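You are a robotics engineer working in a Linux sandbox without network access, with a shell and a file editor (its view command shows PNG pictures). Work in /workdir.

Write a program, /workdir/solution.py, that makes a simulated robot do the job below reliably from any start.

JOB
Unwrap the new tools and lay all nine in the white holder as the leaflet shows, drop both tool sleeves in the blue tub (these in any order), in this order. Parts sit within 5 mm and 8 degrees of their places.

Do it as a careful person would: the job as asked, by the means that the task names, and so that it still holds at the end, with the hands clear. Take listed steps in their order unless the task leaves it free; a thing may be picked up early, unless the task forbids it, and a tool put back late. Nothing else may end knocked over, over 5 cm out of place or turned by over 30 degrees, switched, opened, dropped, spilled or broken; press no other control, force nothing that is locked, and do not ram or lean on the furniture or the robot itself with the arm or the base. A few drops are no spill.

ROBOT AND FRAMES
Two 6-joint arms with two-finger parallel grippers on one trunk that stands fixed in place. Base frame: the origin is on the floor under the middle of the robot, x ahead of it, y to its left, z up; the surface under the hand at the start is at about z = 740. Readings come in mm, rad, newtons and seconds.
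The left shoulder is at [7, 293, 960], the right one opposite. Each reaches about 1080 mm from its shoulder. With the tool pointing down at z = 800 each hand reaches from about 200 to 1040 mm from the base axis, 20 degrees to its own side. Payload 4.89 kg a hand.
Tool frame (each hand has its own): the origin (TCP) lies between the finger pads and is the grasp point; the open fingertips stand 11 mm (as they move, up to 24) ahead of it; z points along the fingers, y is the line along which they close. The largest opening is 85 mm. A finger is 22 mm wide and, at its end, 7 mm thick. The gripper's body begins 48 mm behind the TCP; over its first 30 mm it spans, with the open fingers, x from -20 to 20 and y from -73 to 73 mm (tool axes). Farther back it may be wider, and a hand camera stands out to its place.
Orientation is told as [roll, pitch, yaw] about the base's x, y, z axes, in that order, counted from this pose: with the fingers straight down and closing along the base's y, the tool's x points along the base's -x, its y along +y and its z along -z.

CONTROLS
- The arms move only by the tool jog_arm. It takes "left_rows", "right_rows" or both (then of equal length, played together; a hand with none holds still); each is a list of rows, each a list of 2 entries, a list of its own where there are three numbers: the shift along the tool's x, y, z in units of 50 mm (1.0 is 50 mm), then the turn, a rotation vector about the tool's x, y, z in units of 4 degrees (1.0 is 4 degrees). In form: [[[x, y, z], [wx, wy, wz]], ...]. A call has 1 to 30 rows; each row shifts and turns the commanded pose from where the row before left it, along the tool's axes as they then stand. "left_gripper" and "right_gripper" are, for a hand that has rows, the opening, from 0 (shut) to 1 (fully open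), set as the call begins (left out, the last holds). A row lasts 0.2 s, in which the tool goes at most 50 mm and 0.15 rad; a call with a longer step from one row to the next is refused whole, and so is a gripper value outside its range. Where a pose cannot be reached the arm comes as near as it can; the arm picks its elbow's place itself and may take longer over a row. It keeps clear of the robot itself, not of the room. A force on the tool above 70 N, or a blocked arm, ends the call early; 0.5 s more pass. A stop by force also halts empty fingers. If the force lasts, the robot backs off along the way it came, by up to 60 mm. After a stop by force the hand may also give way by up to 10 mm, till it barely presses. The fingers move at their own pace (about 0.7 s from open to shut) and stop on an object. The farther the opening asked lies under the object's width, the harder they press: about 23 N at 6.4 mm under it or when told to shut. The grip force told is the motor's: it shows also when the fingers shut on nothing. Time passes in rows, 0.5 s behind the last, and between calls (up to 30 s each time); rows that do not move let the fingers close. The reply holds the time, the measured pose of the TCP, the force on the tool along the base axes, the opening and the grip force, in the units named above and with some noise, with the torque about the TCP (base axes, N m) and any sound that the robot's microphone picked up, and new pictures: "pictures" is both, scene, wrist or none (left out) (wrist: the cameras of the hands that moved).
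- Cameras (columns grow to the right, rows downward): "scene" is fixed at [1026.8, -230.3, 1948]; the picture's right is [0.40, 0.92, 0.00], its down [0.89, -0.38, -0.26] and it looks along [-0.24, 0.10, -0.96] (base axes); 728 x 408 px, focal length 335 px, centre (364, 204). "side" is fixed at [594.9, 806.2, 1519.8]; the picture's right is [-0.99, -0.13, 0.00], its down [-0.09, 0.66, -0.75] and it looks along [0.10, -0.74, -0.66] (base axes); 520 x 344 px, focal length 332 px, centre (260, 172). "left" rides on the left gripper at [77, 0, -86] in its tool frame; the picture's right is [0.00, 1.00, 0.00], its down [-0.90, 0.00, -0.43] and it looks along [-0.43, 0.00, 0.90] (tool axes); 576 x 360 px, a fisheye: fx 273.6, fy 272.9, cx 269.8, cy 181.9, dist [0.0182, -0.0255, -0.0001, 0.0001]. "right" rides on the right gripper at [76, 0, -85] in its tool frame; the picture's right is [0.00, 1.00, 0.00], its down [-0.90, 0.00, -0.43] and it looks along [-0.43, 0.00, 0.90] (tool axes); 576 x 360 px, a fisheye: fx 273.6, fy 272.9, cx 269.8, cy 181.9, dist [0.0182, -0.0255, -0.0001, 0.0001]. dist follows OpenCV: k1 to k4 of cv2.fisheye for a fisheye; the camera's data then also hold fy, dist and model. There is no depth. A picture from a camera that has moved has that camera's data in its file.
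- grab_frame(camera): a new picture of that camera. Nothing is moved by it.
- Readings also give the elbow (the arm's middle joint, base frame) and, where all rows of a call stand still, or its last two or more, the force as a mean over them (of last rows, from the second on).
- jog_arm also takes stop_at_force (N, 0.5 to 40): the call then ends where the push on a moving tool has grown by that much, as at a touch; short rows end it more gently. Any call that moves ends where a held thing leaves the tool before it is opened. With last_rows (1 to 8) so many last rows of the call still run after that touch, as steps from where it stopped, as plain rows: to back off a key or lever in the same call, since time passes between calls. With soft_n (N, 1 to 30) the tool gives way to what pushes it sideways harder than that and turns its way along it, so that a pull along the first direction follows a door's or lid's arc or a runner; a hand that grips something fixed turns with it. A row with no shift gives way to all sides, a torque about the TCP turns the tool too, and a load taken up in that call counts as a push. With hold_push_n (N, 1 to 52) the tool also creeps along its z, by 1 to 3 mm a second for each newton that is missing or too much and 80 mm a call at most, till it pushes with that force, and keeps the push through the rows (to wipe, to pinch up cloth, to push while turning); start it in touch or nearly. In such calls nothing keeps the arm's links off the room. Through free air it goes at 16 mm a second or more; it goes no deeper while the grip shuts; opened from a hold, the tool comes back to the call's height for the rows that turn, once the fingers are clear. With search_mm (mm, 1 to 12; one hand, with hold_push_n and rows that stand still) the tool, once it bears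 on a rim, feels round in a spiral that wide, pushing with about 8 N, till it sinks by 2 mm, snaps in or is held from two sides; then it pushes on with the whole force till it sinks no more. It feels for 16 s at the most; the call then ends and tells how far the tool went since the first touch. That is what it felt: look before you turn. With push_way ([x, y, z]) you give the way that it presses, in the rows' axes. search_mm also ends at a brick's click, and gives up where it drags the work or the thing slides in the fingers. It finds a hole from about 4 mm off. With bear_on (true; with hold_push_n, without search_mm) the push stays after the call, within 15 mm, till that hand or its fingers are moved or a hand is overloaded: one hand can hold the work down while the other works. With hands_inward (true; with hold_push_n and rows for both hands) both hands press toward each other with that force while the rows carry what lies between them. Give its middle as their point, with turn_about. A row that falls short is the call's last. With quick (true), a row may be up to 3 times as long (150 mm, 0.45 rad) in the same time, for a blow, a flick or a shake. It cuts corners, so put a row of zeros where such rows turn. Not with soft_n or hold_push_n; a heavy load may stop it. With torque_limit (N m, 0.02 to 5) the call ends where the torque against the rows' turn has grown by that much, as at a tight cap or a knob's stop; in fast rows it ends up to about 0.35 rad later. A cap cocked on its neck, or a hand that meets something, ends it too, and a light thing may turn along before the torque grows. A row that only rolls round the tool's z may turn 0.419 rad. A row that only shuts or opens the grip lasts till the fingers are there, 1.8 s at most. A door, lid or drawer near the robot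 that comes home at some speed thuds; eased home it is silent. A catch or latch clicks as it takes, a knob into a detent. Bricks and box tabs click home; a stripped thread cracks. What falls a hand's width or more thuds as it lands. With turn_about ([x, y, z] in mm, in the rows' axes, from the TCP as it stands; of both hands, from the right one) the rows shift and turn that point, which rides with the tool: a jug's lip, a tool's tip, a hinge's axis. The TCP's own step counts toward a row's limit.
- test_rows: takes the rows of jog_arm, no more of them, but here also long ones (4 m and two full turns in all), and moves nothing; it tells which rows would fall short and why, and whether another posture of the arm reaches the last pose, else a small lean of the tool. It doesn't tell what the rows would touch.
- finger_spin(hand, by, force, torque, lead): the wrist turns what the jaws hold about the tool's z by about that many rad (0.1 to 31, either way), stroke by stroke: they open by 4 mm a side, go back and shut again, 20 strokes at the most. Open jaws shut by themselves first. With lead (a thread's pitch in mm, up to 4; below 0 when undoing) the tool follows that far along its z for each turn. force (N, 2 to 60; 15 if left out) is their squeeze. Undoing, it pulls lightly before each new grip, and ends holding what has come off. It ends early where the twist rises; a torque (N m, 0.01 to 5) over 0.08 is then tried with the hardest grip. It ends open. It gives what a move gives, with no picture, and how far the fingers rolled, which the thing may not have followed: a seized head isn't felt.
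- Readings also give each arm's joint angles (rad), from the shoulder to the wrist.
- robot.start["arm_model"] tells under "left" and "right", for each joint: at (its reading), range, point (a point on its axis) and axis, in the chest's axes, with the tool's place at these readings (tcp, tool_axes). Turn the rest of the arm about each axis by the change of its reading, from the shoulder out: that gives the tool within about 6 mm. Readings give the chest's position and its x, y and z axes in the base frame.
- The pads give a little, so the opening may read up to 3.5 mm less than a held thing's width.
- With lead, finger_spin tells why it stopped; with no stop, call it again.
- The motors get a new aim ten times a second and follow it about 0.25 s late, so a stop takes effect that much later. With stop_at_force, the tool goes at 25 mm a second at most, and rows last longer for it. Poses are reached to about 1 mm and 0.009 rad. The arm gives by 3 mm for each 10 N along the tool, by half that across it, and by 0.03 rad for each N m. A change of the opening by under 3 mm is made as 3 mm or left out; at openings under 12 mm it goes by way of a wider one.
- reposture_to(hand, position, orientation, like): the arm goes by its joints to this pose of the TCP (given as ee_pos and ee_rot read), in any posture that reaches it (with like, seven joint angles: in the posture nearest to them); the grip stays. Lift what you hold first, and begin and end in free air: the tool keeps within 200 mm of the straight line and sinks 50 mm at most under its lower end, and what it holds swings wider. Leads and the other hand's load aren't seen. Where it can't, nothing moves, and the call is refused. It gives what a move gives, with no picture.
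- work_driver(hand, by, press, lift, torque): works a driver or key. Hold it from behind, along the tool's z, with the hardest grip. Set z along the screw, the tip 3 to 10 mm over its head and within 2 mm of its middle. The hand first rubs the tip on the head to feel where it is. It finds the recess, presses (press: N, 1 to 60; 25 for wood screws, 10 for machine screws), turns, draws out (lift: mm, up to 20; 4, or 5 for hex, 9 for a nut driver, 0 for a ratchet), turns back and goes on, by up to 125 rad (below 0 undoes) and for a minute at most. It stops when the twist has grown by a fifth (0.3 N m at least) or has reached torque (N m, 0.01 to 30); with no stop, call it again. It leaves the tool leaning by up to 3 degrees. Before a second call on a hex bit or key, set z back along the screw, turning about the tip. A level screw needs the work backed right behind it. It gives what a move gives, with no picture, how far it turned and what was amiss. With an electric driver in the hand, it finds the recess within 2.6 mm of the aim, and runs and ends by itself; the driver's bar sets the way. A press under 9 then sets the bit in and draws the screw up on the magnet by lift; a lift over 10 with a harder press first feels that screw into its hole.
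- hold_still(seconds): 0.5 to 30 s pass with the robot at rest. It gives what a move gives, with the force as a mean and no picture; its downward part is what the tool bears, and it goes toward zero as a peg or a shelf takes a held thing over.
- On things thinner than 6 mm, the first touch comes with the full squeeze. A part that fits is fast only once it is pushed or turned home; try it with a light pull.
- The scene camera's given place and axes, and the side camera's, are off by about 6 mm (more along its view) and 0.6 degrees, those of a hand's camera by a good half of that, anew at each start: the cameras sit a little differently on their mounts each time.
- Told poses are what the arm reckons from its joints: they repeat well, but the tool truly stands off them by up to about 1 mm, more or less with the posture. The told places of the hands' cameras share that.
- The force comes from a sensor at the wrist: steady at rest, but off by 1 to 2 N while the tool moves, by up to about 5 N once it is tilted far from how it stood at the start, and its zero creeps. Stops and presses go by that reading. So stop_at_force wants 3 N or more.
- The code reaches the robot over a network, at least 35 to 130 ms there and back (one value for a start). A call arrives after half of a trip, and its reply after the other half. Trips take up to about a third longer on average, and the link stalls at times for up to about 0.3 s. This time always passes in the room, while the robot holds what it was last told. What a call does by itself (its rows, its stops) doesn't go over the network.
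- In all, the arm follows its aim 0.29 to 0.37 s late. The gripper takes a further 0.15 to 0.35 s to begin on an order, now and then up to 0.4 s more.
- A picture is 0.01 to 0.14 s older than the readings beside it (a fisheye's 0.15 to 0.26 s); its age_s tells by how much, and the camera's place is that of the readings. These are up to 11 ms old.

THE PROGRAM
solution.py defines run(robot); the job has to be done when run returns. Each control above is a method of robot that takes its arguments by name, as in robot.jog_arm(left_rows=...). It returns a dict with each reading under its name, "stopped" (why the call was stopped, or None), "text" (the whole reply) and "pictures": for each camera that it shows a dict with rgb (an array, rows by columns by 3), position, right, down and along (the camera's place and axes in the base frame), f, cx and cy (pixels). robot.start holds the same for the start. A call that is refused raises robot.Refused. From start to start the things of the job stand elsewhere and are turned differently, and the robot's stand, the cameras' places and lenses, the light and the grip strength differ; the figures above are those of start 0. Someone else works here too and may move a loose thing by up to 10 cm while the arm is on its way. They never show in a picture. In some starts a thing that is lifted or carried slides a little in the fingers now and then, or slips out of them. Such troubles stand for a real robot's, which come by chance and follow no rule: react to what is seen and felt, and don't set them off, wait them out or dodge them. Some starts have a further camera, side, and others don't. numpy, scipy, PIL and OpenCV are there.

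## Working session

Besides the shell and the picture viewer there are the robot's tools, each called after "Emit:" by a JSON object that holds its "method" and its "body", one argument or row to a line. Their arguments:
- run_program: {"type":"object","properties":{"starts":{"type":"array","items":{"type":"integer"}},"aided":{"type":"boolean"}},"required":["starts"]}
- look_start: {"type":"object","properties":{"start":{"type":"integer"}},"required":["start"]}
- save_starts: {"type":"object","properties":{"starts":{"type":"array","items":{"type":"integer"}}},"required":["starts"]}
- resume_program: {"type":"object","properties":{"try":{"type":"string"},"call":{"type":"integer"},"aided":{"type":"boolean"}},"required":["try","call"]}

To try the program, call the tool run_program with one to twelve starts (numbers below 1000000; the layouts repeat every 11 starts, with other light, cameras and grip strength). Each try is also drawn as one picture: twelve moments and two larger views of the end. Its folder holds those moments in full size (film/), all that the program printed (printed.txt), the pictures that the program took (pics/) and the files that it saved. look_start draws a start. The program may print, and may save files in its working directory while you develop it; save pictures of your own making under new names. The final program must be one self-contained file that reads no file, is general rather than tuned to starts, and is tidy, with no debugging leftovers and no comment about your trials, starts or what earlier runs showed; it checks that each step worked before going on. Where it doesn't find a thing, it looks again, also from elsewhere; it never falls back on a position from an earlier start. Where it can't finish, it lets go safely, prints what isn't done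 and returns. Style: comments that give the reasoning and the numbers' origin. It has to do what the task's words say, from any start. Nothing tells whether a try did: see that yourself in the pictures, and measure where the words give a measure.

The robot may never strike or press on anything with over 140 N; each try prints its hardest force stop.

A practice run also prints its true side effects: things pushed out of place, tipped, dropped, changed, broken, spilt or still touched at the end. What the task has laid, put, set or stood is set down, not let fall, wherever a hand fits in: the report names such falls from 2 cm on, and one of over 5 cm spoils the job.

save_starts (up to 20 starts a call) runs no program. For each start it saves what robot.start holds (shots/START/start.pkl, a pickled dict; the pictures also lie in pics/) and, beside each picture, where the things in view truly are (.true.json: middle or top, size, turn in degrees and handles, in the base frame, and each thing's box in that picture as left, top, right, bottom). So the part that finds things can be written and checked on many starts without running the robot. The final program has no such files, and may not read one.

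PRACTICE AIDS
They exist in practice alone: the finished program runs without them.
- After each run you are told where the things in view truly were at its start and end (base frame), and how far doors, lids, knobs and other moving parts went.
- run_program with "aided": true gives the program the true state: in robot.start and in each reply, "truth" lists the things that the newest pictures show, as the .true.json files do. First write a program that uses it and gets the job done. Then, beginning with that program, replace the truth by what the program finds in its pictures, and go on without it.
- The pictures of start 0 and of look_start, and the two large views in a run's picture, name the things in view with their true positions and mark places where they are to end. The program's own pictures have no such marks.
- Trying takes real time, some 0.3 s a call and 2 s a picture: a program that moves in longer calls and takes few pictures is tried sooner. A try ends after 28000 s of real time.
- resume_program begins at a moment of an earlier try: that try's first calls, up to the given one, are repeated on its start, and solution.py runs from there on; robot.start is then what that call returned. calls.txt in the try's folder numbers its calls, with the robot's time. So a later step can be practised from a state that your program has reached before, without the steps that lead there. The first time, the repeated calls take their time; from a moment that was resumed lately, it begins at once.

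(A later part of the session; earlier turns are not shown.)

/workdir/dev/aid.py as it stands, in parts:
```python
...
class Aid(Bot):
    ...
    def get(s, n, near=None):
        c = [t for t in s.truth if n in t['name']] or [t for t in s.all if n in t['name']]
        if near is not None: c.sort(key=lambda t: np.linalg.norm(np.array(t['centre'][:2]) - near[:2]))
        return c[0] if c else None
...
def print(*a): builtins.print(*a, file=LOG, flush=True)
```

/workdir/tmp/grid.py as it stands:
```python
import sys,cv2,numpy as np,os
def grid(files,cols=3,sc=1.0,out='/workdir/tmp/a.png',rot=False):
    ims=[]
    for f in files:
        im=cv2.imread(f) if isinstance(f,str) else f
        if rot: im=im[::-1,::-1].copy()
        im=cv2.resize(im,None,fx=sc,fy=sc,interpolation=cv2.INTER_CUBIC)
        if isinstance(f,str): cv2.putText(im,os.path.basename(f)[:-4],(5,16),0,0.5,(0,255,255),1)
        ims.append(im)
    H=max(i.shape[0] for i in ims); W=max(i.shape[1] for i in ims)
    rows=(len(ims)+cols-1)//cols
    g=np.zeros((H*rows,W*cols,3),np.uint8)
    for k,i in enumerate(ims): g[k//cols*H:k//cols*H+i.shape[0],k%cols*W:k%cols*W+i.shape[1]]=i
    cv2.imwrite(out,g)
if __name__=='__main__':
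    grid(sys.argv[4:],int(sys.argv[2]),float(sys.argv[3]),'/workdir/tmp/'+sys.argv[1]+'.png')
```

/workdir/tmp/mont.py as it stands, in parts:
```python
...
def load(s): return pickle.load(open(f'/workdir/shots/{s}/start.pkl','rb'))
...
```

Emit:
{"method": "run_program", "body": {
  "starts": [9,20,31,42,53,64,75],
  "aided": true
}}

```text
start 9: the program ran to its end; ended at 48 s after 36 calls; force stops 0; side effects: row sleeve is still touched; picture: runs/012_start9/film.png
truly, at the start (base frame, mm): blue-handled pot brush middle [555.0, 376.0, 754.0], turned 86.0 degrees; green-handled pot brush middle [690.0, 386.0, 754.0], turned 89.0 degrees; orange-handled pot brush middle [811.0, 381.0, 754.0], turned 90.0 degrees; gravy ladle middle [563.0, -442.0, 746.0], turned 90.0 degrees; cream basting brush middle [667.0, -422.0, 746.0], turned 84.0 degrees; red basting brush middle [702.0, -564.0, 746.0], turned -11.0 degrees; teal vegetable brush middle [764.0, -403.0, 752.0], turned 160.0 degrees; teal vegetable brush middle [888.0, -445.0, 752.0], turned -134.0 degrees; teal vegetable brush middle [878.0, -544.0, 752.0], turned 171.0 degrees; tool sleeve middle [563.0, -455.0, 746.0]; blue tub middle [1012.0, -184.0, 777.0], turned 51.0 degrees; tool sleeve middle [665.0, -427.0, 746.0]
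truly, at the end (base frame, mm): blue-handled pot brush middle [555.0, 376.0, 754.0], turned 86.0 degrees; green-handled pot brush middle [690.0, 386.0, 754.0], turned 89.0 degrees; orange-handled pot brush middle [811.0, 381.0, 754.0], turned 90.0 degrees; gravy ladle middle [563.0, -442.0, 746.0], turned 90.0 degrees; cream basting brush middle [661.0, -407.0, 748.0], turned 86.0 degrees; red basting brush middle [702.0, -564.0, 746.0], turned -11.0 degrees; teal vegetable brush middle [764.0, -403.0, 752.0], turned 160.0 degrees; teal vegetable brush middle [888.0, -445.0, 752.0], turned -134.0 degrees; teal vegetable brush middle [878.0, -544.0, 752.0], turned 171.0 degrees; tool sleeve middle [563.0, -455.0, 746.0]; blue tub middle [1012.0, -184.0, 777.0], turned 51.0 degrees; tool sleeve middle [660.0, -509.0, 806.0]; tea towel middle [842.0, -718.0, 760.0], its own corners [[954.0, -793.0, 769.0], [954.0, -644.0, 745.0], [741.0, -644.0, 745.0], [732.0, -789.0, 764.0]], 25% lying open; white towel tub middle [843.0, -720.0, 765.0], turned -90.0 degrees
variant 0

start 20: the program ran to its end; ended at 45 s after 36 calls; force stops 2, the hardest at 75 N; side effects: none; picture: runs/012_start20/film.png
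truly, at the start (base frame, mm): blue-handled pot brush middle [555.0, 376.0, 754.0], turned 86.0 degrees; green-handled pot brush middle [690.0, 386.0, 754.0], turned 89.0 degrees; orange-handled pot brush middle [811.0, 381.0, 754.0], turned 90.0 degrees; gravy ladle middle [563.0, -442.0, 746.0], turned 90.0 degrees; cream basting brush middle [667.0, -422.0, 746.0], turned 84.0 degrees; red basting brush middle [702.0, -564.0, 746.0], turned -11.0 degrees; teal vegetable brush middle [764.0, -403.0, 752.0], turned 160.0 degrees; teal vegetable brush middle [888.0, -445.0, 752.0], turned -134.0 degrees; teal vegetable brush middle [878.0, -544.0, 752.0], turned 171.0 degrees; tool sleeve middle [563.0, -455.0, 746.0]; blue tub middle [1012.0, -184.0, 777.0], turned 51.0 degrees; tool sleeve middle [665.0, -427.0, 746.0]
truly, at the end (base frame, mm): blue-handled pot brush middle [555.0, 376.0, 754.0], turned 86.0 degrees; green-handled pot brush middle [690.0, 386.0, 754.0], turned 89.0 degrees; orange-handled pot brush middle [811.0, 381.0, 754.0], turned 90.0 degrees; gravy ladle middle [563.0, -442.0, 746.0], turned 90.0 degrees; cream basting brush middle [812.0, -166.0, 750.0], turned 94.0 degrees; red basting brush middle [702.0, -564.0, 746.0], turned -11.0 degrees; teal vegetable brush middle [764.0, -403.0, 752.0], turned 160.0 degrees; teal vegetable brush middle [888.0, -445.0, 752.0], turned -134.0 degrees; teal vegetable brush middle [878.0, -544.0, 752.0], turned 171.0 degrees; tool sleeve middle [563.0, -455.0, 746.0]; blue tub middle [1012.0, -184.0, 777.0], turned 51.0 degrees; tool sleeve middle [814.0, -171.0, 750.0]; tea towel middle [842.0, -718.0, 760.0], its own corners [[954.0, -793.0, 769.0], [954.0, -644.0, 745.0], [741.0, -644.0,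 745.0], [732.0, -789.0, 764.0]], 25% lying open; white towel tub middle [843.0, -720.0, 765.0], turned -90.0 degrees
variant 1

start 31: the program ran to its end; ended at 38 s after 30 calls; force stops 0; side effects: row sleeve is still touched; picture: runs/012_start31/film.png
truly, at the start (base frame, mm): blue-handled pot brush middle [555.0, 376.0, 754.0], turned 86.0 degrees; green-handled pot brush middle [690.0, 386.0, 754.0], turned 89.0 degrees; orange-handled pot brush middle [812.0, 381.0, 754.0], turned 90.0 degrees; gravy ladle middle [563.0, -443.0, 746.0], turned 90.0 degrees; cream basting brush middle [667.0, -423.0, 746.0], turned 84.0 degrees; red basting brush middle [702.0, -564.0, 746.0], turned -11.0 degrees; teal vegetable brush middle [763.0, -403.0, 752.0], turned 160.0 degrees; teal vegetable brush middle [888.0, -445.0, 752.0], turned -134.0 degrees; teal vegetable brush middle [877.0, -545.0, 752.0], turned 171.0 degrees; tool sleeve middle [563.0, -455.0, 746.0]; blue tub middle [1012.0, -184.0, 777.0], turned 51.0 degrees; tool sleeve middle [665.0, -427.0, 746.0]; tea towel middle [841.0, -718.0, 760.0], its own corners [[954.0, -793.0, 769.0], [954.0, -644.0, 745.0], [740.0, -644.0, 745.0], [732.0, -789.0, 764.0]], 25% lying open; white towel tub middle [843.0, -720.0, 765.0], turned -90.0 degrees
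truly, at the end (base frame, mm): blue-handled pot brush middle [555.0, 376.0, 754.0], turned 86.0 degrees; green-handled pot brush middle [690.0, 386.0, 754.0], turned 89.0 degrees; orange-handled pot brush middle [812.0, 381.0, 754.0], turned 90.0 degrees; gravy ladle middle [563.0, -443.0, 746.0], turned 90.0 degrees; cream basting brush middle [684.0, -483.0, 810.0], turned 66.0 degrees; red basting brush middle [702.0, -564.0, 746.0], turned -11.0 degrees; teal vegetable brush middle [763.0, -403.0, 752.0], turned 160.0 degrees; teal vegetable brush middle [888.0, -445.0, 752.0], turned -134.0 degrees; teal vegetable brush middle [877.0, -545.0, 752.0], turned 171.0 degrees; tool sleeve middle [563.0, -455.0, 746.0]; blue tub middle [1012.0, -184.0, 777.0], turned 51.0 degrees; tool sleeve middle [683.0, -488.0, 813.0]; tea towel middle [841.0, -718.0, 760.0], its own corners [[954.0, -793.0, 769.0], [954.0, -644.0, 745.0], [740.0, -644.0, 745.0], [732.0, -789.0, 764.0]], 25% lying open; white towel tub middle [843.0, -720.0, 765.0], turned -90.0 degrees
variant 2

start 42: the program ran to its end; ended at 55 s after 36 calls; force stops 0; side effects: row sleeve is still touched; picture: runs/012_start42/film.png
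truly, at the start (base frame, mm): blue-handled pot brush middle [555.0, 376.0, 754.0], turned 86.0 degrees; green-handled pot brush middle [690.0, 386.0, 754.0], turned 89.0 degrees; orange-handled pot brush middle [812.0, 381.0, 754.0], turned 90.0 degrees; gravy ladle middle [563.0, -443.0, 746.0], turned 90.0 degrees; cream basting brush middle [667.0, -423.0, 746.0], turned 84.0 degrees; red basting brush middle [702.0, -564.0, 746.0], turned -11.0 degrees; teal vegetable brush middle [763.0, -403.0, 752.0], turned 160.0 degrees; teal vegetable brush middle [888.0, -445.0, 752.0], turned -134.0 degrees; teal vegetable brush middle [877.0, -545.0, 752.0], turned 171.0 degrees; tool sleeve middle [563.0, -455.0, 746.0]; blue tub middle [1012.0, -184.0, 777.0], turned 51.0 degrees; tool sleeve middle [665.0, -427.0, 746.0]
truly, at the end (base frame, mm): blue-handled pot brush middle [555.0, 376.0, 754.0], turned 86.0 degrees; green-handled pot brush middle [690.0, 386.0, 754.0], turned 89.0 degrees; orange-handled pot brush middle [812.0, 381.0, 754.0], turned 90.0 degrees; gravy ladle middle [563.0, -443.0, 746.0], turned 90.0 degrees; cream basting brush middle [677.0, -478.0, 812.0], turned 74.0 degrees; red basting brush middle [702.0, -564.0, 746.0], turned -11.0 degrees; teal vegetable brush middle [763.0, -403.0, 752.0], turned 160.0 degrees; teal vegetable brush middle [888.0, -445.0, 752.0], turned -134.0 degrees; teal vegetable brush middle [877.0, -545.0, 752.0], turned 171.0 degrees; tool sleeve middle [563.0, -455.0, 746.0]; blue tub middle [1012.0, -184.0, 777.0], turned 51.0 degrees; tool sleeve middle [676.0, -483.0, 816.0]; tea towel middle [841.0, -718.0, 760.0], its own corners [[954.0, -793.0, 769.0], [954.0, -644.0, 745.0], [740.0, -644.0,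 745.0], [732.0, -789.0, 764.0]], 25% lying open; white towel tub middle [843.0, -720.0, 765.0], turned -90.0 degrees
variant 3

start 53: the program ran to its end; ended at 27 s after 23 calls; force stops 0; side effects: row sleeve is still touched; picture: runs/012_start53/film.png
truly, at the start (base frame, mm): blue-handled pot brush middle [555.0, 376.0, 754.0], turned 86.0 degrees; green-handled pot brush middle [690.0, 386.0, 754.0], turned 89.0 degrees; orange-handled pot brush middle [811.0, 381.0, 754.0], turned 90.0 degrees; gravy ladle middle [563.0, -442.0, 746.0], turned 90.0 degrees; cream basting brush middle [667.0, -422.0, 746.0], turned 84.0 degrees; red basting brush middle [702.0, -564.0, 746.0], turned -11.0 degrees; teal vegetable brush middle [764.0, -403.0, 752.0], turned 160.0 degrees; teal vegetable brush middle [888.0, -445.0, 752.0], turned -134.0 degrees; teal vegetable brush middle [878.0, -544.0, 752.0], turned 171.0 degrees; tool sleeve middle [563.0, -455.0, 746.0]; blue tub middle [1012.0, -184.0, 777.0], turned 51.0 degrees; tool sleeve middle [665.0, -427.0, 746.0]
truly, at the end (base frame, mm): blue-handled pot brush middle [555.0, 376.0, 754.0], turned 86.0 degrees; green-handled pot brush middle [690.0, 386.0, 754.0], turned 89.0 degrees; orange-handled pot brush middle [811.0, 381.0, 754.0], turned 90.0 degrees; gravy ladle middle [563.0, -442.0, 746.0], turned 90.0 degrees; cream basting brush middle [674.0, -409.0, 747.0], turned 86.0 degrees; red basting brush middle [702.0, -564.0, 746.0], turned -11.0 degrees; teal vegetable brush middle [764.0, -403.0, 752.0], turned 160.0 degrees; teal vegetable brush middle [888.0, -445.0, 752.0], turned -134.0 degrees; teal vegetable brush middle [878.0, -544.0, 752.0], turned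 171.0 degrees; tool sleeve middle [563.0, -455.0, 746.0]; blue tub middle [1012.0, -184.0, 777.0], turned 51.0 degrees; tool sleeve middle [674.0, -512.0, 805.0]; tea towel middle [842.0, -718.0, 760.0], its own corners [[954.0, -793.0, 769.0], [954.0, -644.0, 745.0], [741.0, -644.0, 745.0], [732.0, -789.0, 764.0]], 25% lying open; white towel tub middle [843.0, -720.0, 765.0], turned -90.0 degrees
variant 4

start 64: the program ran to its end; ended at 48 s after 36 calls; force stops 0; side effects: row sleeve is still touched; picture: runs/012_start64/film.png
truly, at the start (base frame, mm): blue-handled pot brush middle [555.0, 376.0, 754.0], turned 86.0 degrees; green-handled pot brush middle [690.0, 386.0, 754.0], turned 89.0 degrees; orange-handled pot brush middle [812.0, 381.0, 754.0], turned 90.0 degrees; gravy ladle middle [563.0, -443.0, 746.0], turned 90.0 degrees; cream basting brush middle [667.0, -423.0, 746.0], turned 84.0 degrees; red basting brush middle [702.0, -564.0, 746.0], turned -11.0 degrees; teal vegetable brush middle [763.0, -403.0, 752.0], turned 160.0 degrees; teal vegetable brush middle [888.0, -445.0, 752.0], turned -134.0 degrees; teal vegetable brush middle [877.0, -545.0, 752.0], turned 171.0 degrees; tool sleeve middle [563.0, -455.0, 746.0]; blue tub middle [1012.0, -184.0, 777.0], turned 51.0 degrees; tool sleeve middle [665.0, -427.0, 746.0]
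truly, at the end (base frame, mm): blue-handled pot brush middle [555.0, 376.0, 754.0], turned 86.0 degrees; green-handled pot brush middle [690.0, 386.0, 754.0], turned 89.0 degrees; orange-handled pot brush middle [812.0, 381.0, 754.0], turned 90.0 degrees; gravy ladle middle [563.0, -443.0, 746.0], turned 90.0 degrees; cream basting brush middle [672.0, -478.0, 813.0], turned 79.0 degrees; red basting brush middle [702.0, -564.0, 746.0], turned -11.0 degrees; teal vegetable brush middle [763.0, -403.0, 752.0], turned 160.0 degrees; teal vegetable brush middle [888.0, -445.0, 752.0], turned -134.0 degrees; teal vegetable brush middle [877.0, -545.0, 752.0], turned 171.0 degrees; tool sleeve middle [563.0, -455.0, 746.0]; blue tub middle [1012.0, -184.0, 777.0], turned 51.0 degrees; tool sleeve middle [673.0, -483.0, 815.0]; tea towel middle [841.0, -718.0, 760.0], its own corners [[954.0, -793.0, 769.0], [954.0, -644.0, 745.0], [740.0, -644.0, 745.0], [732.0, -789.0, 764.0]], 25% lying open; white towel tub middle [843.0, -720.0, 765.0], turned -90.0 degrees
variant 5

start 75: the program ran to its end; ended at 46 s after 35 calls; force stops 0; side effects: row sleeve is still touched; picture: runs/012_start75/film.png
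truly, at the start (base frame, mm): blue-handled pot brush middle [555.0, 376.0, 754.0], turned 86.0 degrees; green-handled pot brush middle [690.0, 386.0, 754.0], turned 89.0 degrees; orange-handled pot brush middle [811.0, 381.0, 754.0], turned 90.0 degrees; gravy ladle middle [563.0, -442.0, 746.0], turned 90.0 degrees; cream basting brush middle [667.0, -422.0, 746.0], turned 84.0 degrees; red basting brush middle [702.0, -564.0, 746.0], turned -11.0 degrees; teal vegetable brush middle [764.0, -403.0, 752.0], turned 160.0 degrees; teal vegetable brush middle [888.0, -445.0, 752.0], turned -134.0 degrees; teal vegetable brush middle [878.0, -544.0, 752.0], turned 171.0 degrees; tool sleeve middle [563.0, -455.0, 746.0]; blue tub middle [1012.0, -184.0, 777.0], turned 51.0 degrees; tool sleeve middle [665.0, -427.0, 746.0]
truly, at the end (base frame, mm): blue-handled pot brush middle [555.0, 376.0, 754.0], turned 86.0 degrees; green-handled pot brush middle [690.0, 386.0, 754.0], turned 89.0 degrees; orange-handled pot brush middle [811.0, 381.0, 754.0], turned 90.0 degrees; gravy ladle middle [563.0, -442.0, 746.0], turned 90.0 degrees; cream basting brush middle [660.0, -469.0, 822.0], turned 91.0 degrees; red basting brush middle [702.0, -564.0, 746.0], turned -11.0 degrees; teal vegetable brush middle [764.0, -403.0, 752.0], turned 160.0 degrees; teal vegetable brush middle [888.0, -445.0, 752.0], turned -134.0 degrees; teal vegetable brush middle [878.0, -544.0, 752.0], turned 171.0 degrees; tool sleeve middle [563.0, -455.0, 746.0]; blue tub middle [1012.0, -184.0, 777.0], turned 51.0 degrees; tool sleeve middle [661.0, -475.0, 824.0]; tea towel middle [842.0, -718.0, 760.0], its own corners [[954.0, -793.0, 769.0], [954.0, -644.0, 745.0], [741.0, -644.0,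 745.0], [732.0, -789.0, 764.0]], 25% lying open; white towel tub middle [843.0, -720.0, 765.0], turned -90.0 degrees
variant 6
```

```bash
cd /workdir && for s in 9 53 20; do echo == $s; cut -c1-170 runs/012_start$s/log.txt; done; python3 tmp/grid.py a 3 1.0 $(ls runs/012_start53/pics/0*_left.png | tail -n +2 | head -6) $(ls runs/012_start9/pics/0*_left.png | tail -n +2 | head -6)
```

```text
== 9
held ([664.0, -424.0, 747.0], 89.0, 1) apart [2. 3. 0.] w 18.9 29.9 [-0.1, 0.0, 0.7] [1.0, 0.3, -0.3] 31
laid ([628.0, 75.0, 758.0], 92.0, 1) apart [0. 3. 0.] w 18.9 29.9 [-0.1, 0.1, 0.7] [1.0, 0.2, -0.1] 106
over ([628.0, 75.0, 758.0], 92.0, 2) apart [0. 4. 0.] w 18.9 29.9 [-0.4, 0.0, 0.6] [0.0, 0.2, 0.5] 126
pinch ([629.0, 75.0, 758.0], 91.0, 2) apart [-1.  3.  1.] w 18.9 1.2 [-0.2, 0.1, 0.7] [-0.2, -0.2, 0.4] 163
pull ([632.0, 75.0, 759.0], 87.0, 2) apart [-2.  2.  0.] w 18.9 1.2 [2.4, 2.4, 0.2] [-3.1, -2.6, -0.1] 183
STOP stopped in row 4 (left hand): the force on the tool changed by as much as was asked; the commanded pose now lies on the row's line, as far along as the tool got
pull ([637.0, 77.0, 761.0], 85.0, 2) apart [-2.  3.  1.] w 19.1 1.2 [3.1, 2.3, -0.1] [-4.0, -2.5, -0.2] 208
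after ([634.0, 76.0, 760.0], 86.0, 2) apart [-2.  2.  1.] w 18.9 25.3 [-0.2, -0.1, 0.1] [-0.5, -0.1, -0.1] 246
put back ([665.0, -424.0, 746.0], 88.0, 0) apart [-1.  3.  0.] w 40.0 25.3 [-0.3, -0.1, 1.0] [-0.2, -0.1, -0.2] 334
tip ([664.0, -410.0, 747.0], 88.0, 1) apart [-1. 17.  0.] w 1.6 85.1 [0.0, 0.0, 0.8] [2.5, 0.7, -1.0] 358
up ([665.0, -399.0, 779.0], 89.0, 29) apart [  1.  38. -25.] w 1.6 85.1 [-0.2, 0.3, -0.1] [2.4, 0.7, -1.2] 380
back ([661.0, -407.0, 748.0], 86.0, 3) apart [  1. 102. -58.] w 1.6 85.1 [0.1, 0.4, 0.3] [2.3, 0.7, -1.1] 398
== 53
corner pinch ([664.0, -425.0, 746.0], 81.0, 0) apart [ 4.  1. -1.] w 1.2 85.2 [0.4, -0.3, 0.3] [-1.0, 0.2, 0.8] 25
corner up ([672.0, -435.0, 785.0], 74.0, 58) apart [-1. -2.  0.] w 1.2 85.2 [0.6, 0.1, 0.2] [-1.0, 0.3, 0.9] 43
down ([678.0, -429.0, 746.0], 89.0, 0) apart [ 0. -2.  0.] w 25.2 85.2 [-0.1, 0.1, 0.3] [-1.0, 0.1, 0.9] 100
tip ([679.0, -416.0, 747.0], 90.0, 1) apart [ 0. 13.  0.] w 1.5 85.2 [0.1, -0.1, 0.1] [-1.0, 0.0, 0.8] 128
up ([678.0, -402.0, 779.0], 90.0, 29) apart [ -1.  34. -25.] w 1.5 85.2 [0.1, -0.3, -0.4] [-0.9, 0.0, 1.0] 148
back ([674.0, -409.0, 747.0], 86.0, 2) apart [  0. 102. -59.] w 1.5 85.2 [0.4, 0.2, -0.3] [-0.9, 0.2, 0.9] 165
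== 20
held ([666.0, -424.0, 747.0], 86.0, 1) apart [1. 3. 0.] w 19.4 30.2 [0.0, -1.4, -0.3] [0.8, -0.5, 0.0] 27
laid ([786.0, -161.0, 761.0], 90.0, 5) apart [ 1.  3. -1.] w 19.4 85.3 [0.0, -0.9, -0.8] [0.9, -2.6, 0.4] 125
wipe ([782.0, -161.0, 763.0], 85.0, 7) apart [ 1.  4. -1.] w 21.2 85.3 [53.7, 3.6, -8.2] [1.0, -2.8, 0.2] 154
STOP stopped in row 3 (right hand): the force on the tool passed its limit at 75 N (the readings are from after the stop); the commanded pose is now the measured one
lifted ([793.0, -162.0, 770.0], 87.0, 12) apart [ 1.  2. -1.] w 19.1 85.3 [1.5, -0.7, -1.2] [0.1, -2.2, 0.7] 181
wipe ([783.0, -160.0, 762.0], 85.0, 6) apart [ 1.  4. -1.] w 19.1 85.3 [53.6, 2.0, -5.9] [0.2, -2.2, 0.1] 222
STOP stopped in row 3 (right hand): the force on the tool passed its limit at 74 N (the readings are from after the stop); the commanded pose is now the measured one
lifted ([812.0, -166.0, 750.0], 94.0, 15) apart [-2.  5.  0.] w 0.0 85.3 [0.3, -1.4, -1.4] [0.1, -2.0, 0.4] 243
put back ([812.0, -166.0, 750.0], 94.0, 15) apart [-2.  5.  0.] w 40.0 85.3 [0.1, -0.3, -0.6] [0.0, -1.5, 0.4] 251
tip ([812.0, -166.0, 750.0], 94.0, 15) apart [-2.  5.  0.] w 0.0 85.3 [0.2, 0.1, -0.7] [0.9, -2.4, 0.3] 259
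up ([812.0, -166.0, 750.0], 94.0, 15) apart [-2.  5.  0.] w 0.0 85.3 [0.4, -0.6, -1.1] [1.1, -1.9, 1.0] 261
back ([812.0, -166.0, 750.0], 94.0, 15) apart [-2.  5.  0.] w 0.0 85.3 [-0.1, -0.6, -1.1] [0.9, -1.8, 1.2] 264
```

View /workdir/tmp/a.png

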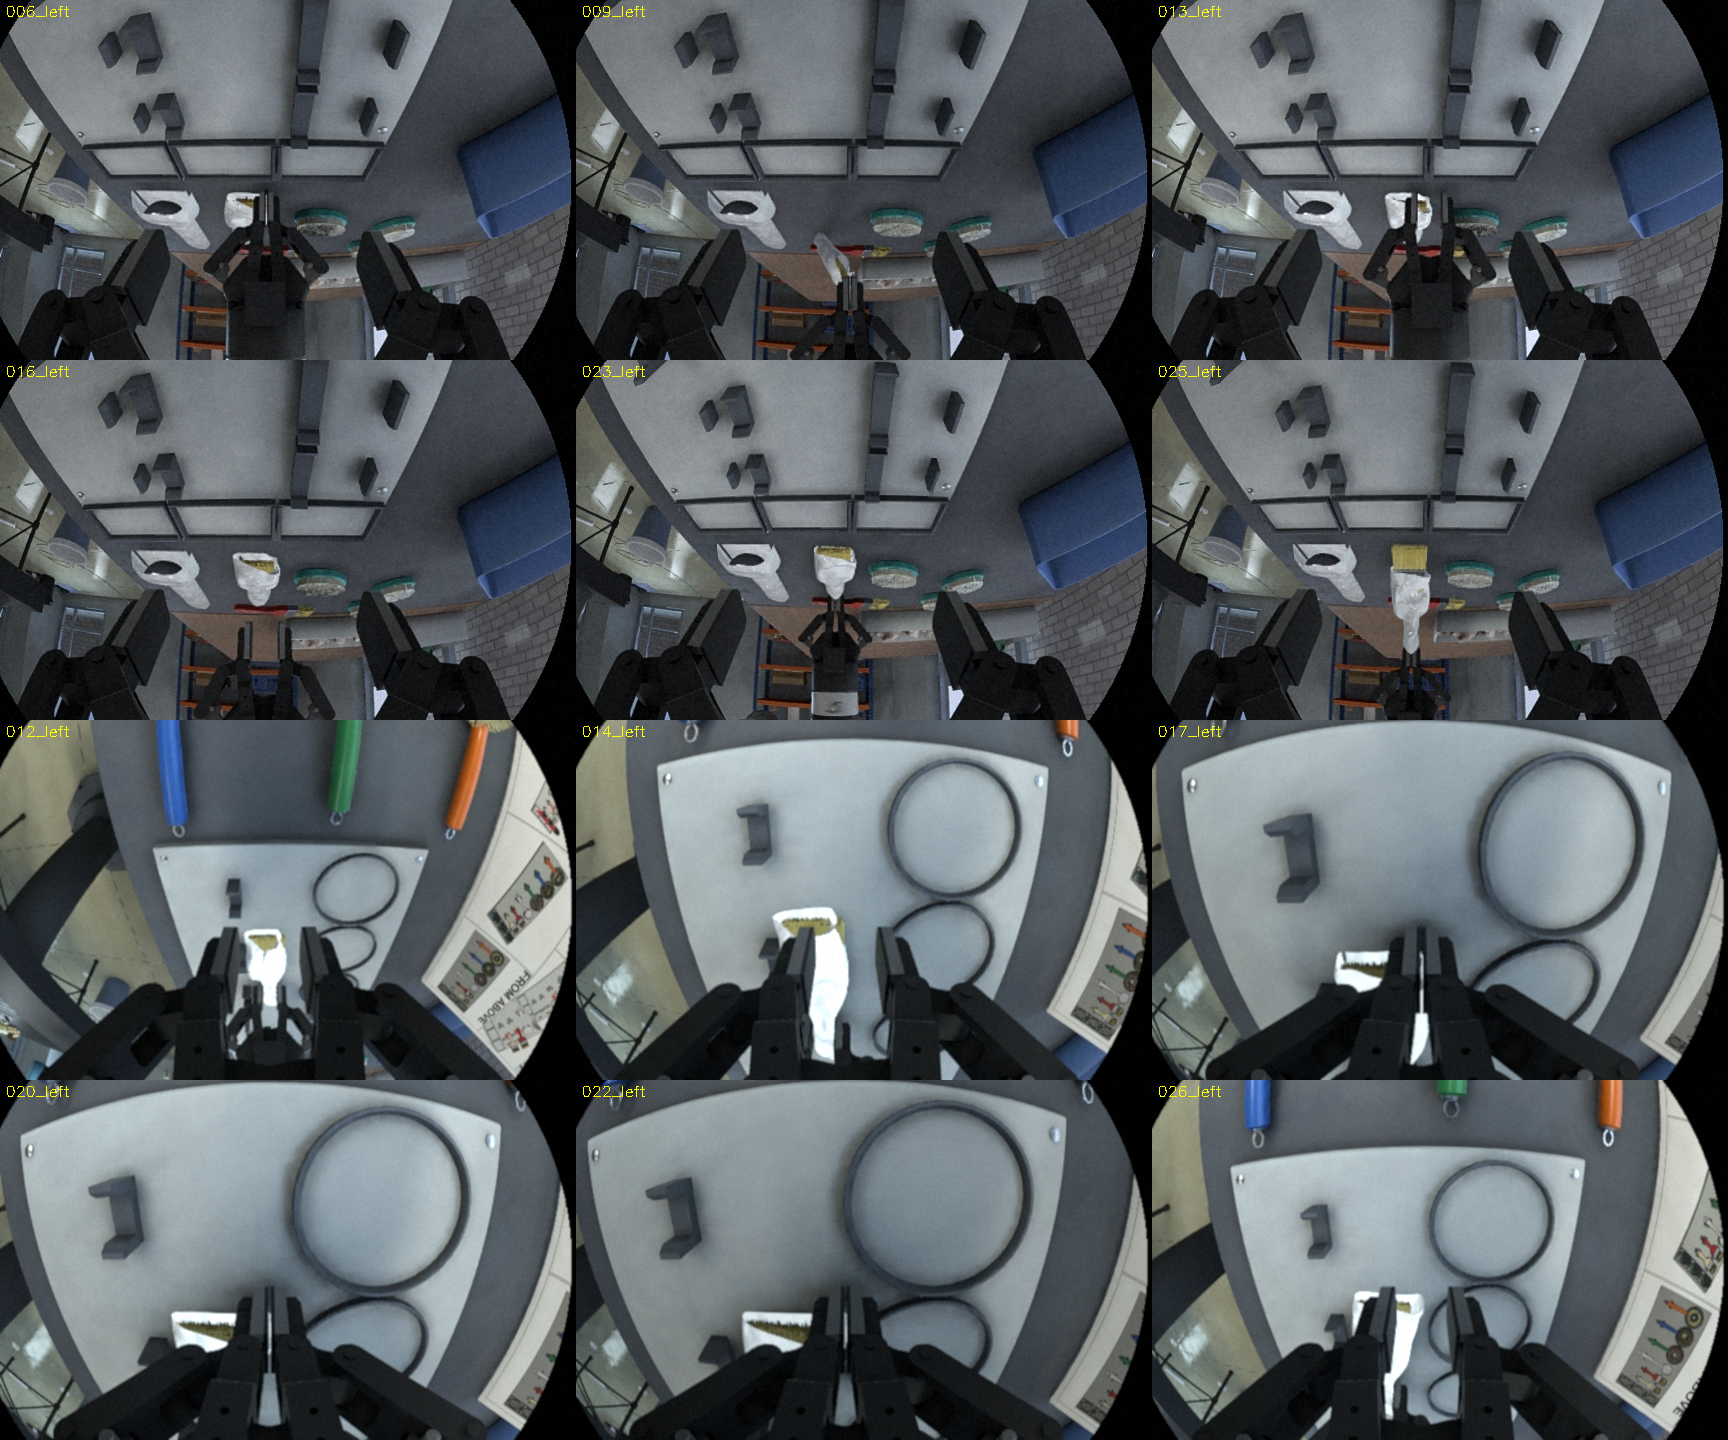

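```bash
cd /workdir
cat > tmp/show.py <<'E'
import pickle,sys,cv2,numpy as np
sys.path.insert(0,'/workdir/tmp')
from grid import grid
def show(items,cols=3,sc=1.0):
    ims=[]
    for d in items:
        im=d['pic']['rgb'][...,::-1].copy(); cv2.putText(im,str(d.get('tag','')),(5,16),0,0.5,(0,255,255),1); ims.append(im)
    grid(ims,cols,sc)
def L(r): return pickle.load(open(f'/workdir/runs/{r}/data.pkl','rb'))
E
python3 - <<'E'
import sys; sys.path.insert(0,'/workdir/tmp')
from show import *
A=L('008_start0');B=L('008_start6')
t=['unwrapped','over ladle','near ladle','gripped ladle','above ladle','placed ladle']
show([d for d in A if d['tag'] in t]+[d for d in B if d['tag'] in t])
E
```

```text
(no output)
```

View /workdir/tmp/a.png

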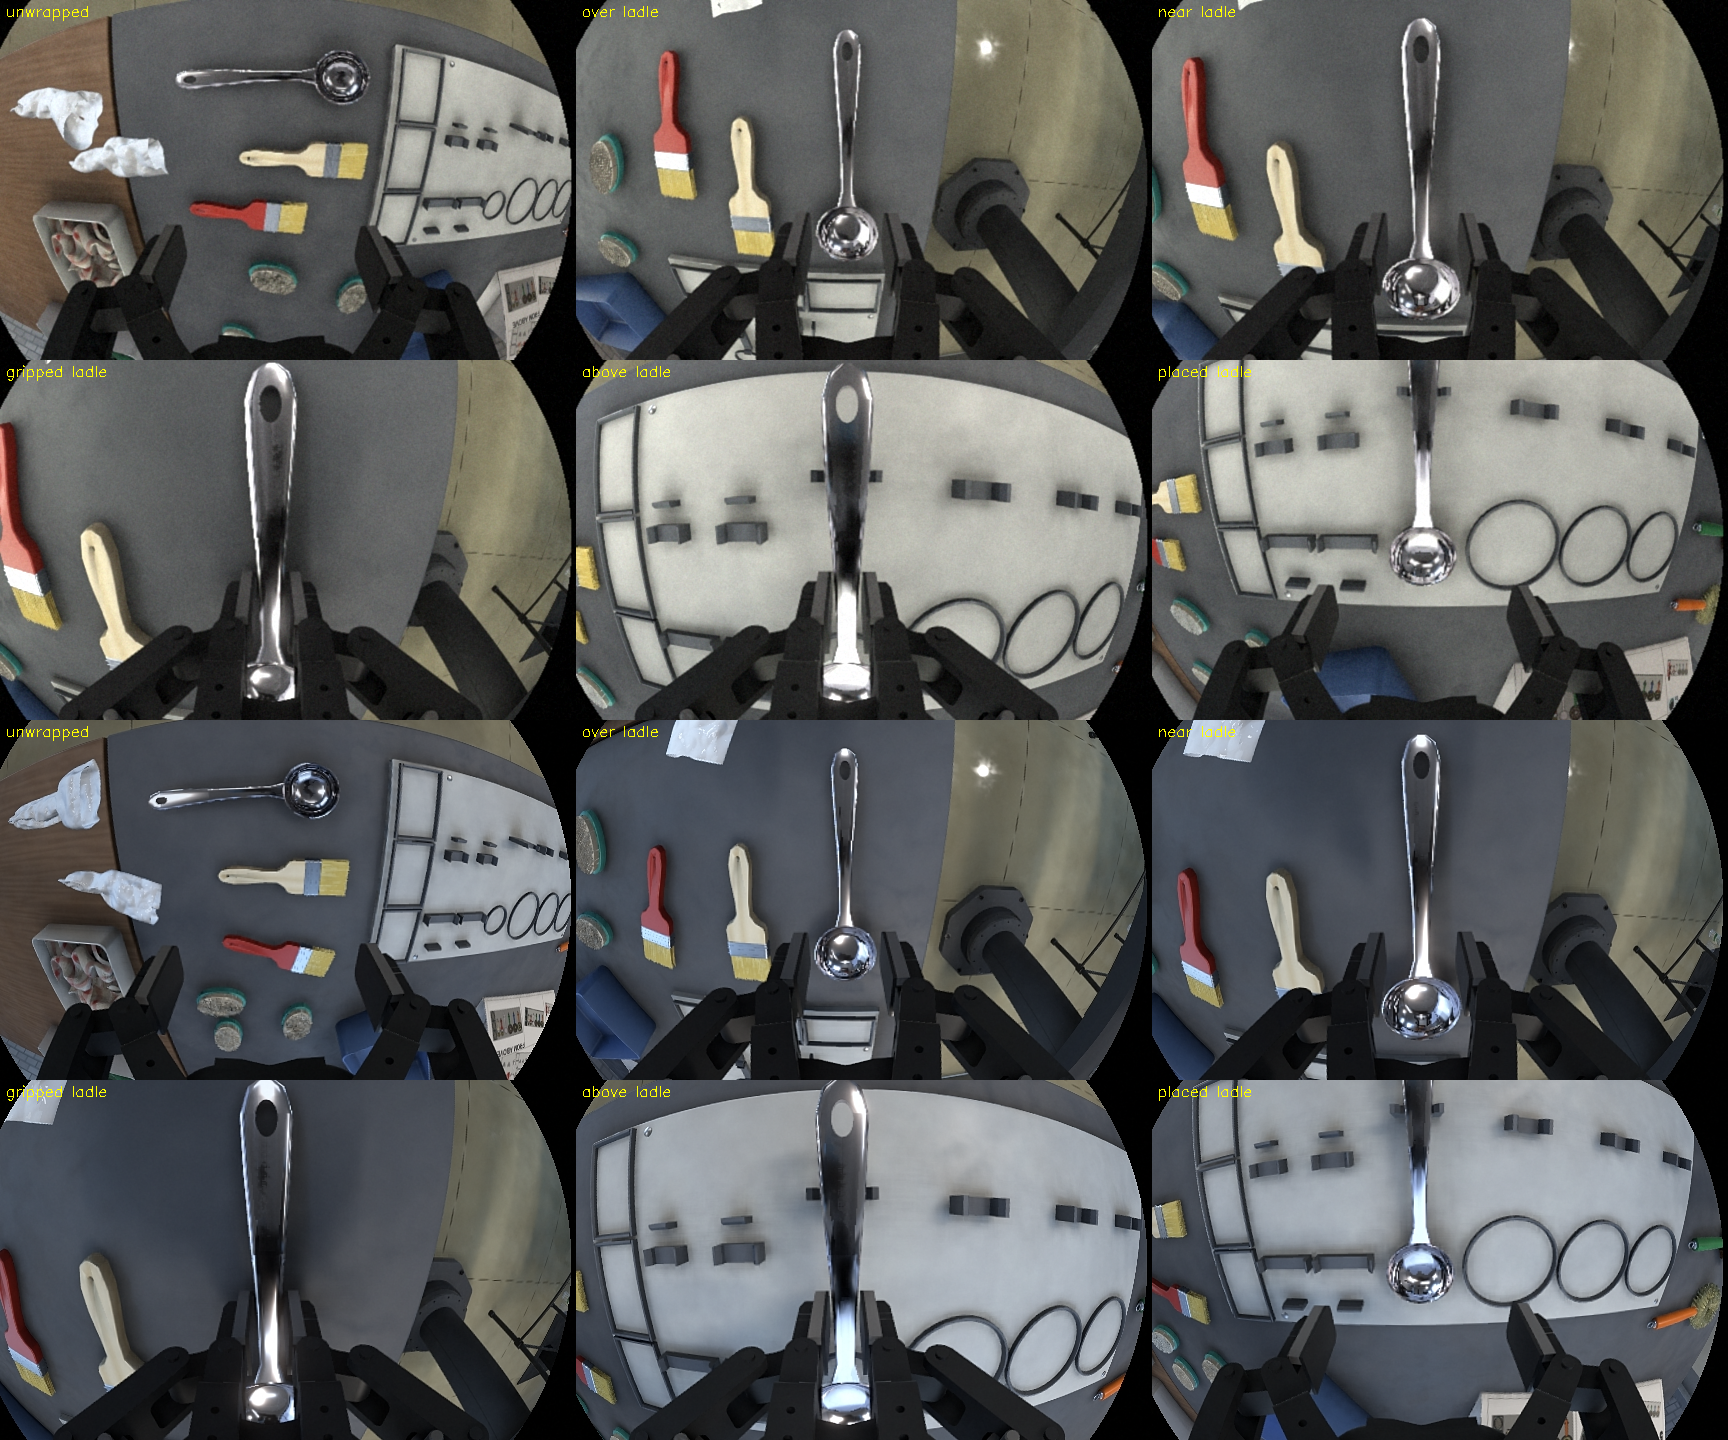

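```bash
cd /workdir && python3 - <<'E'
import sys; sys.path.insert(0,'/workdir/tmp')
from show import *
A=L('007_start1');B=L('007_start3');C=L('007_start8')
print([d['tag'] for d in A]); print([d['tag'] for d in B]);print([d['tag'] for d in C])
S=[d for d in A if d['tag'].split()[0] in ('over','near','above','placed')]
show(S[:16],4,0.85)
E
```

```text
['over orange', 'near orange', 'gripped orange', 'lifted orange', 'above orange', 'released orange', 'placed orange', 'over blue-h', 'near blue-h', 'gripped blue-h', 'lifted blue-h', 'above blue-h', 'released blue-h', 'placed blue-h', 'over green', 'near green', 'gripped green', 'lifted green', 'above green', 'released green', 'placed green', 'over red b', 'near red b', 'gripped red b', 'lifted red b', 'above red b', 'released red b', 'placed red b', 'over teal', 'near teal', 'gripped teal', 'lifted teal', 'above teal', 'released teal', 'placed teal', 'over teal', 'near teal', 'gripped teal', 'lifted teal', 'above teal', 'released teal', 'placed teal', 'over teal', 'near teal', 'gripped teal', 'lifted teal', 'above teal', 'released teal', 'placed teal', 'end', 'end', 'end', 'end']
['over orange', 'near orange', 'gripped orange', 'lifted orange', 'above orange', 'released orange', 'placed orange', 'over blue-h', 'near blue-h', 'gripped blue-h', 'lifted blue-h', 'above blue-h', 'released blue-h', 'placed blue-h', 'over green', 'near green', 'gripped green', 'lifted green', 'above green', 'released green', 'placed green', 'over red b', 'near red b', 'gripped red b', 'lifted red b', 'above red b', 'released red b', 'placed red b', 'over cream', 'near cream', 'gripped cream', 'lifted cream', 'above cream', 'released cream', 'placed cream', 'over teal', 'near teal', 'gripped teal', 'lifted teal', 'above teal', 'released teal',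 'placed teal', 'end', 'end', 'end', 'end']
['over orange', 'near orange', 'gripped orange', 'lifted orange', 'above orange', 'released orange', 'placed orange', 'over blue-h', 'near blue-h', 'gripped blue-h', 'lifted blue-h', 'above blue-h', 'released blue-h', 'placed blue-h', 'over green', 'near green', 'gripped green', 'lifted green', 'above green', 'released green', 'placed green', 'over red b', 'near red b', 'gripped red b', 'lifted red b', 'above red b', 'released red b', 'placed red b', 'over cream', 'near cream', 'gripped cream', 'lifted cream', 'above cream', 'released cream', 'placed cream', 'over teal', 'near teal', 'gripped teal', 'lifted teal', 'above teal', 'released teal', 'placed teal', 'over teal', 'near teal', 'gripped teal', 'lifted teal', 'above teal', 'released teal', 'placed teal', 'over teal', 'near teal', 'gripped teal', 'lifted teal', 'above teal', 'released teal', 'placed teal', 'end', 'end', 'end', 'end']
```

View /workdir/tmp/a.png

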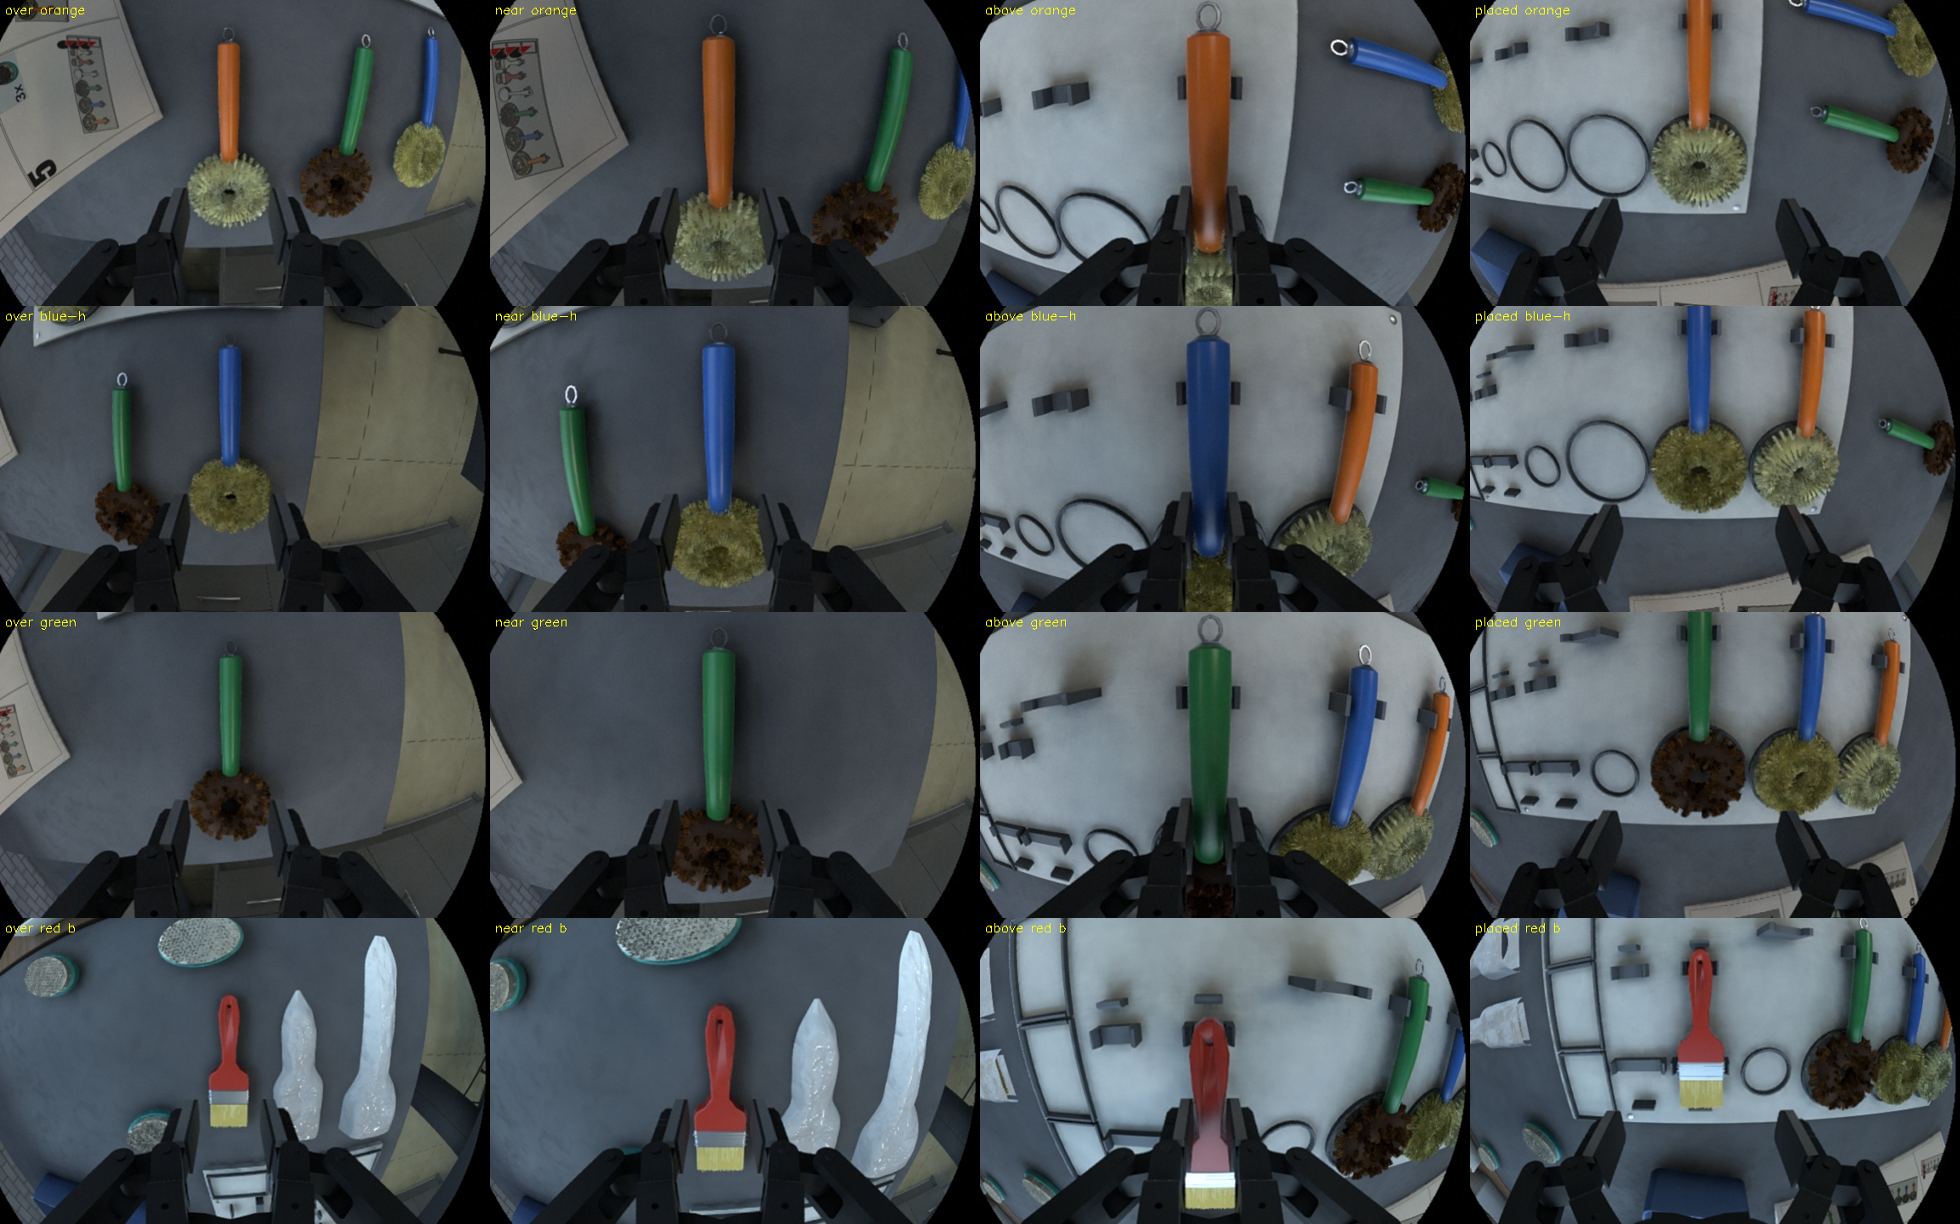

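```bash
cd /workdir && python3 - <<'E'
import sys; sys.path.insert(0,'/workdir/tmp')
from show import *
A=L('007_start1');C=L('007_start8');E=L('008_start3');F=L('008_start7')
S=[d for d in A[28:35] if d['tag'].split()[0] in ('over','near','above','placed')]+[d for d in C[28:35] if d['tag'].split()[0] in ('over','near','above','placed')]+[d for d in C[49:56] if d['tag'].split()[0] in ('over','near','above','placed')]
S+=[d for d in E if d['tag'] in('lying','over tub','in tub','dropped')][:4]+[d for d in F if d['tag'] in('lying','over tub','in tub','dropped')][4:]
show(S,4,0.8)
E
```

```text
(no output)
```

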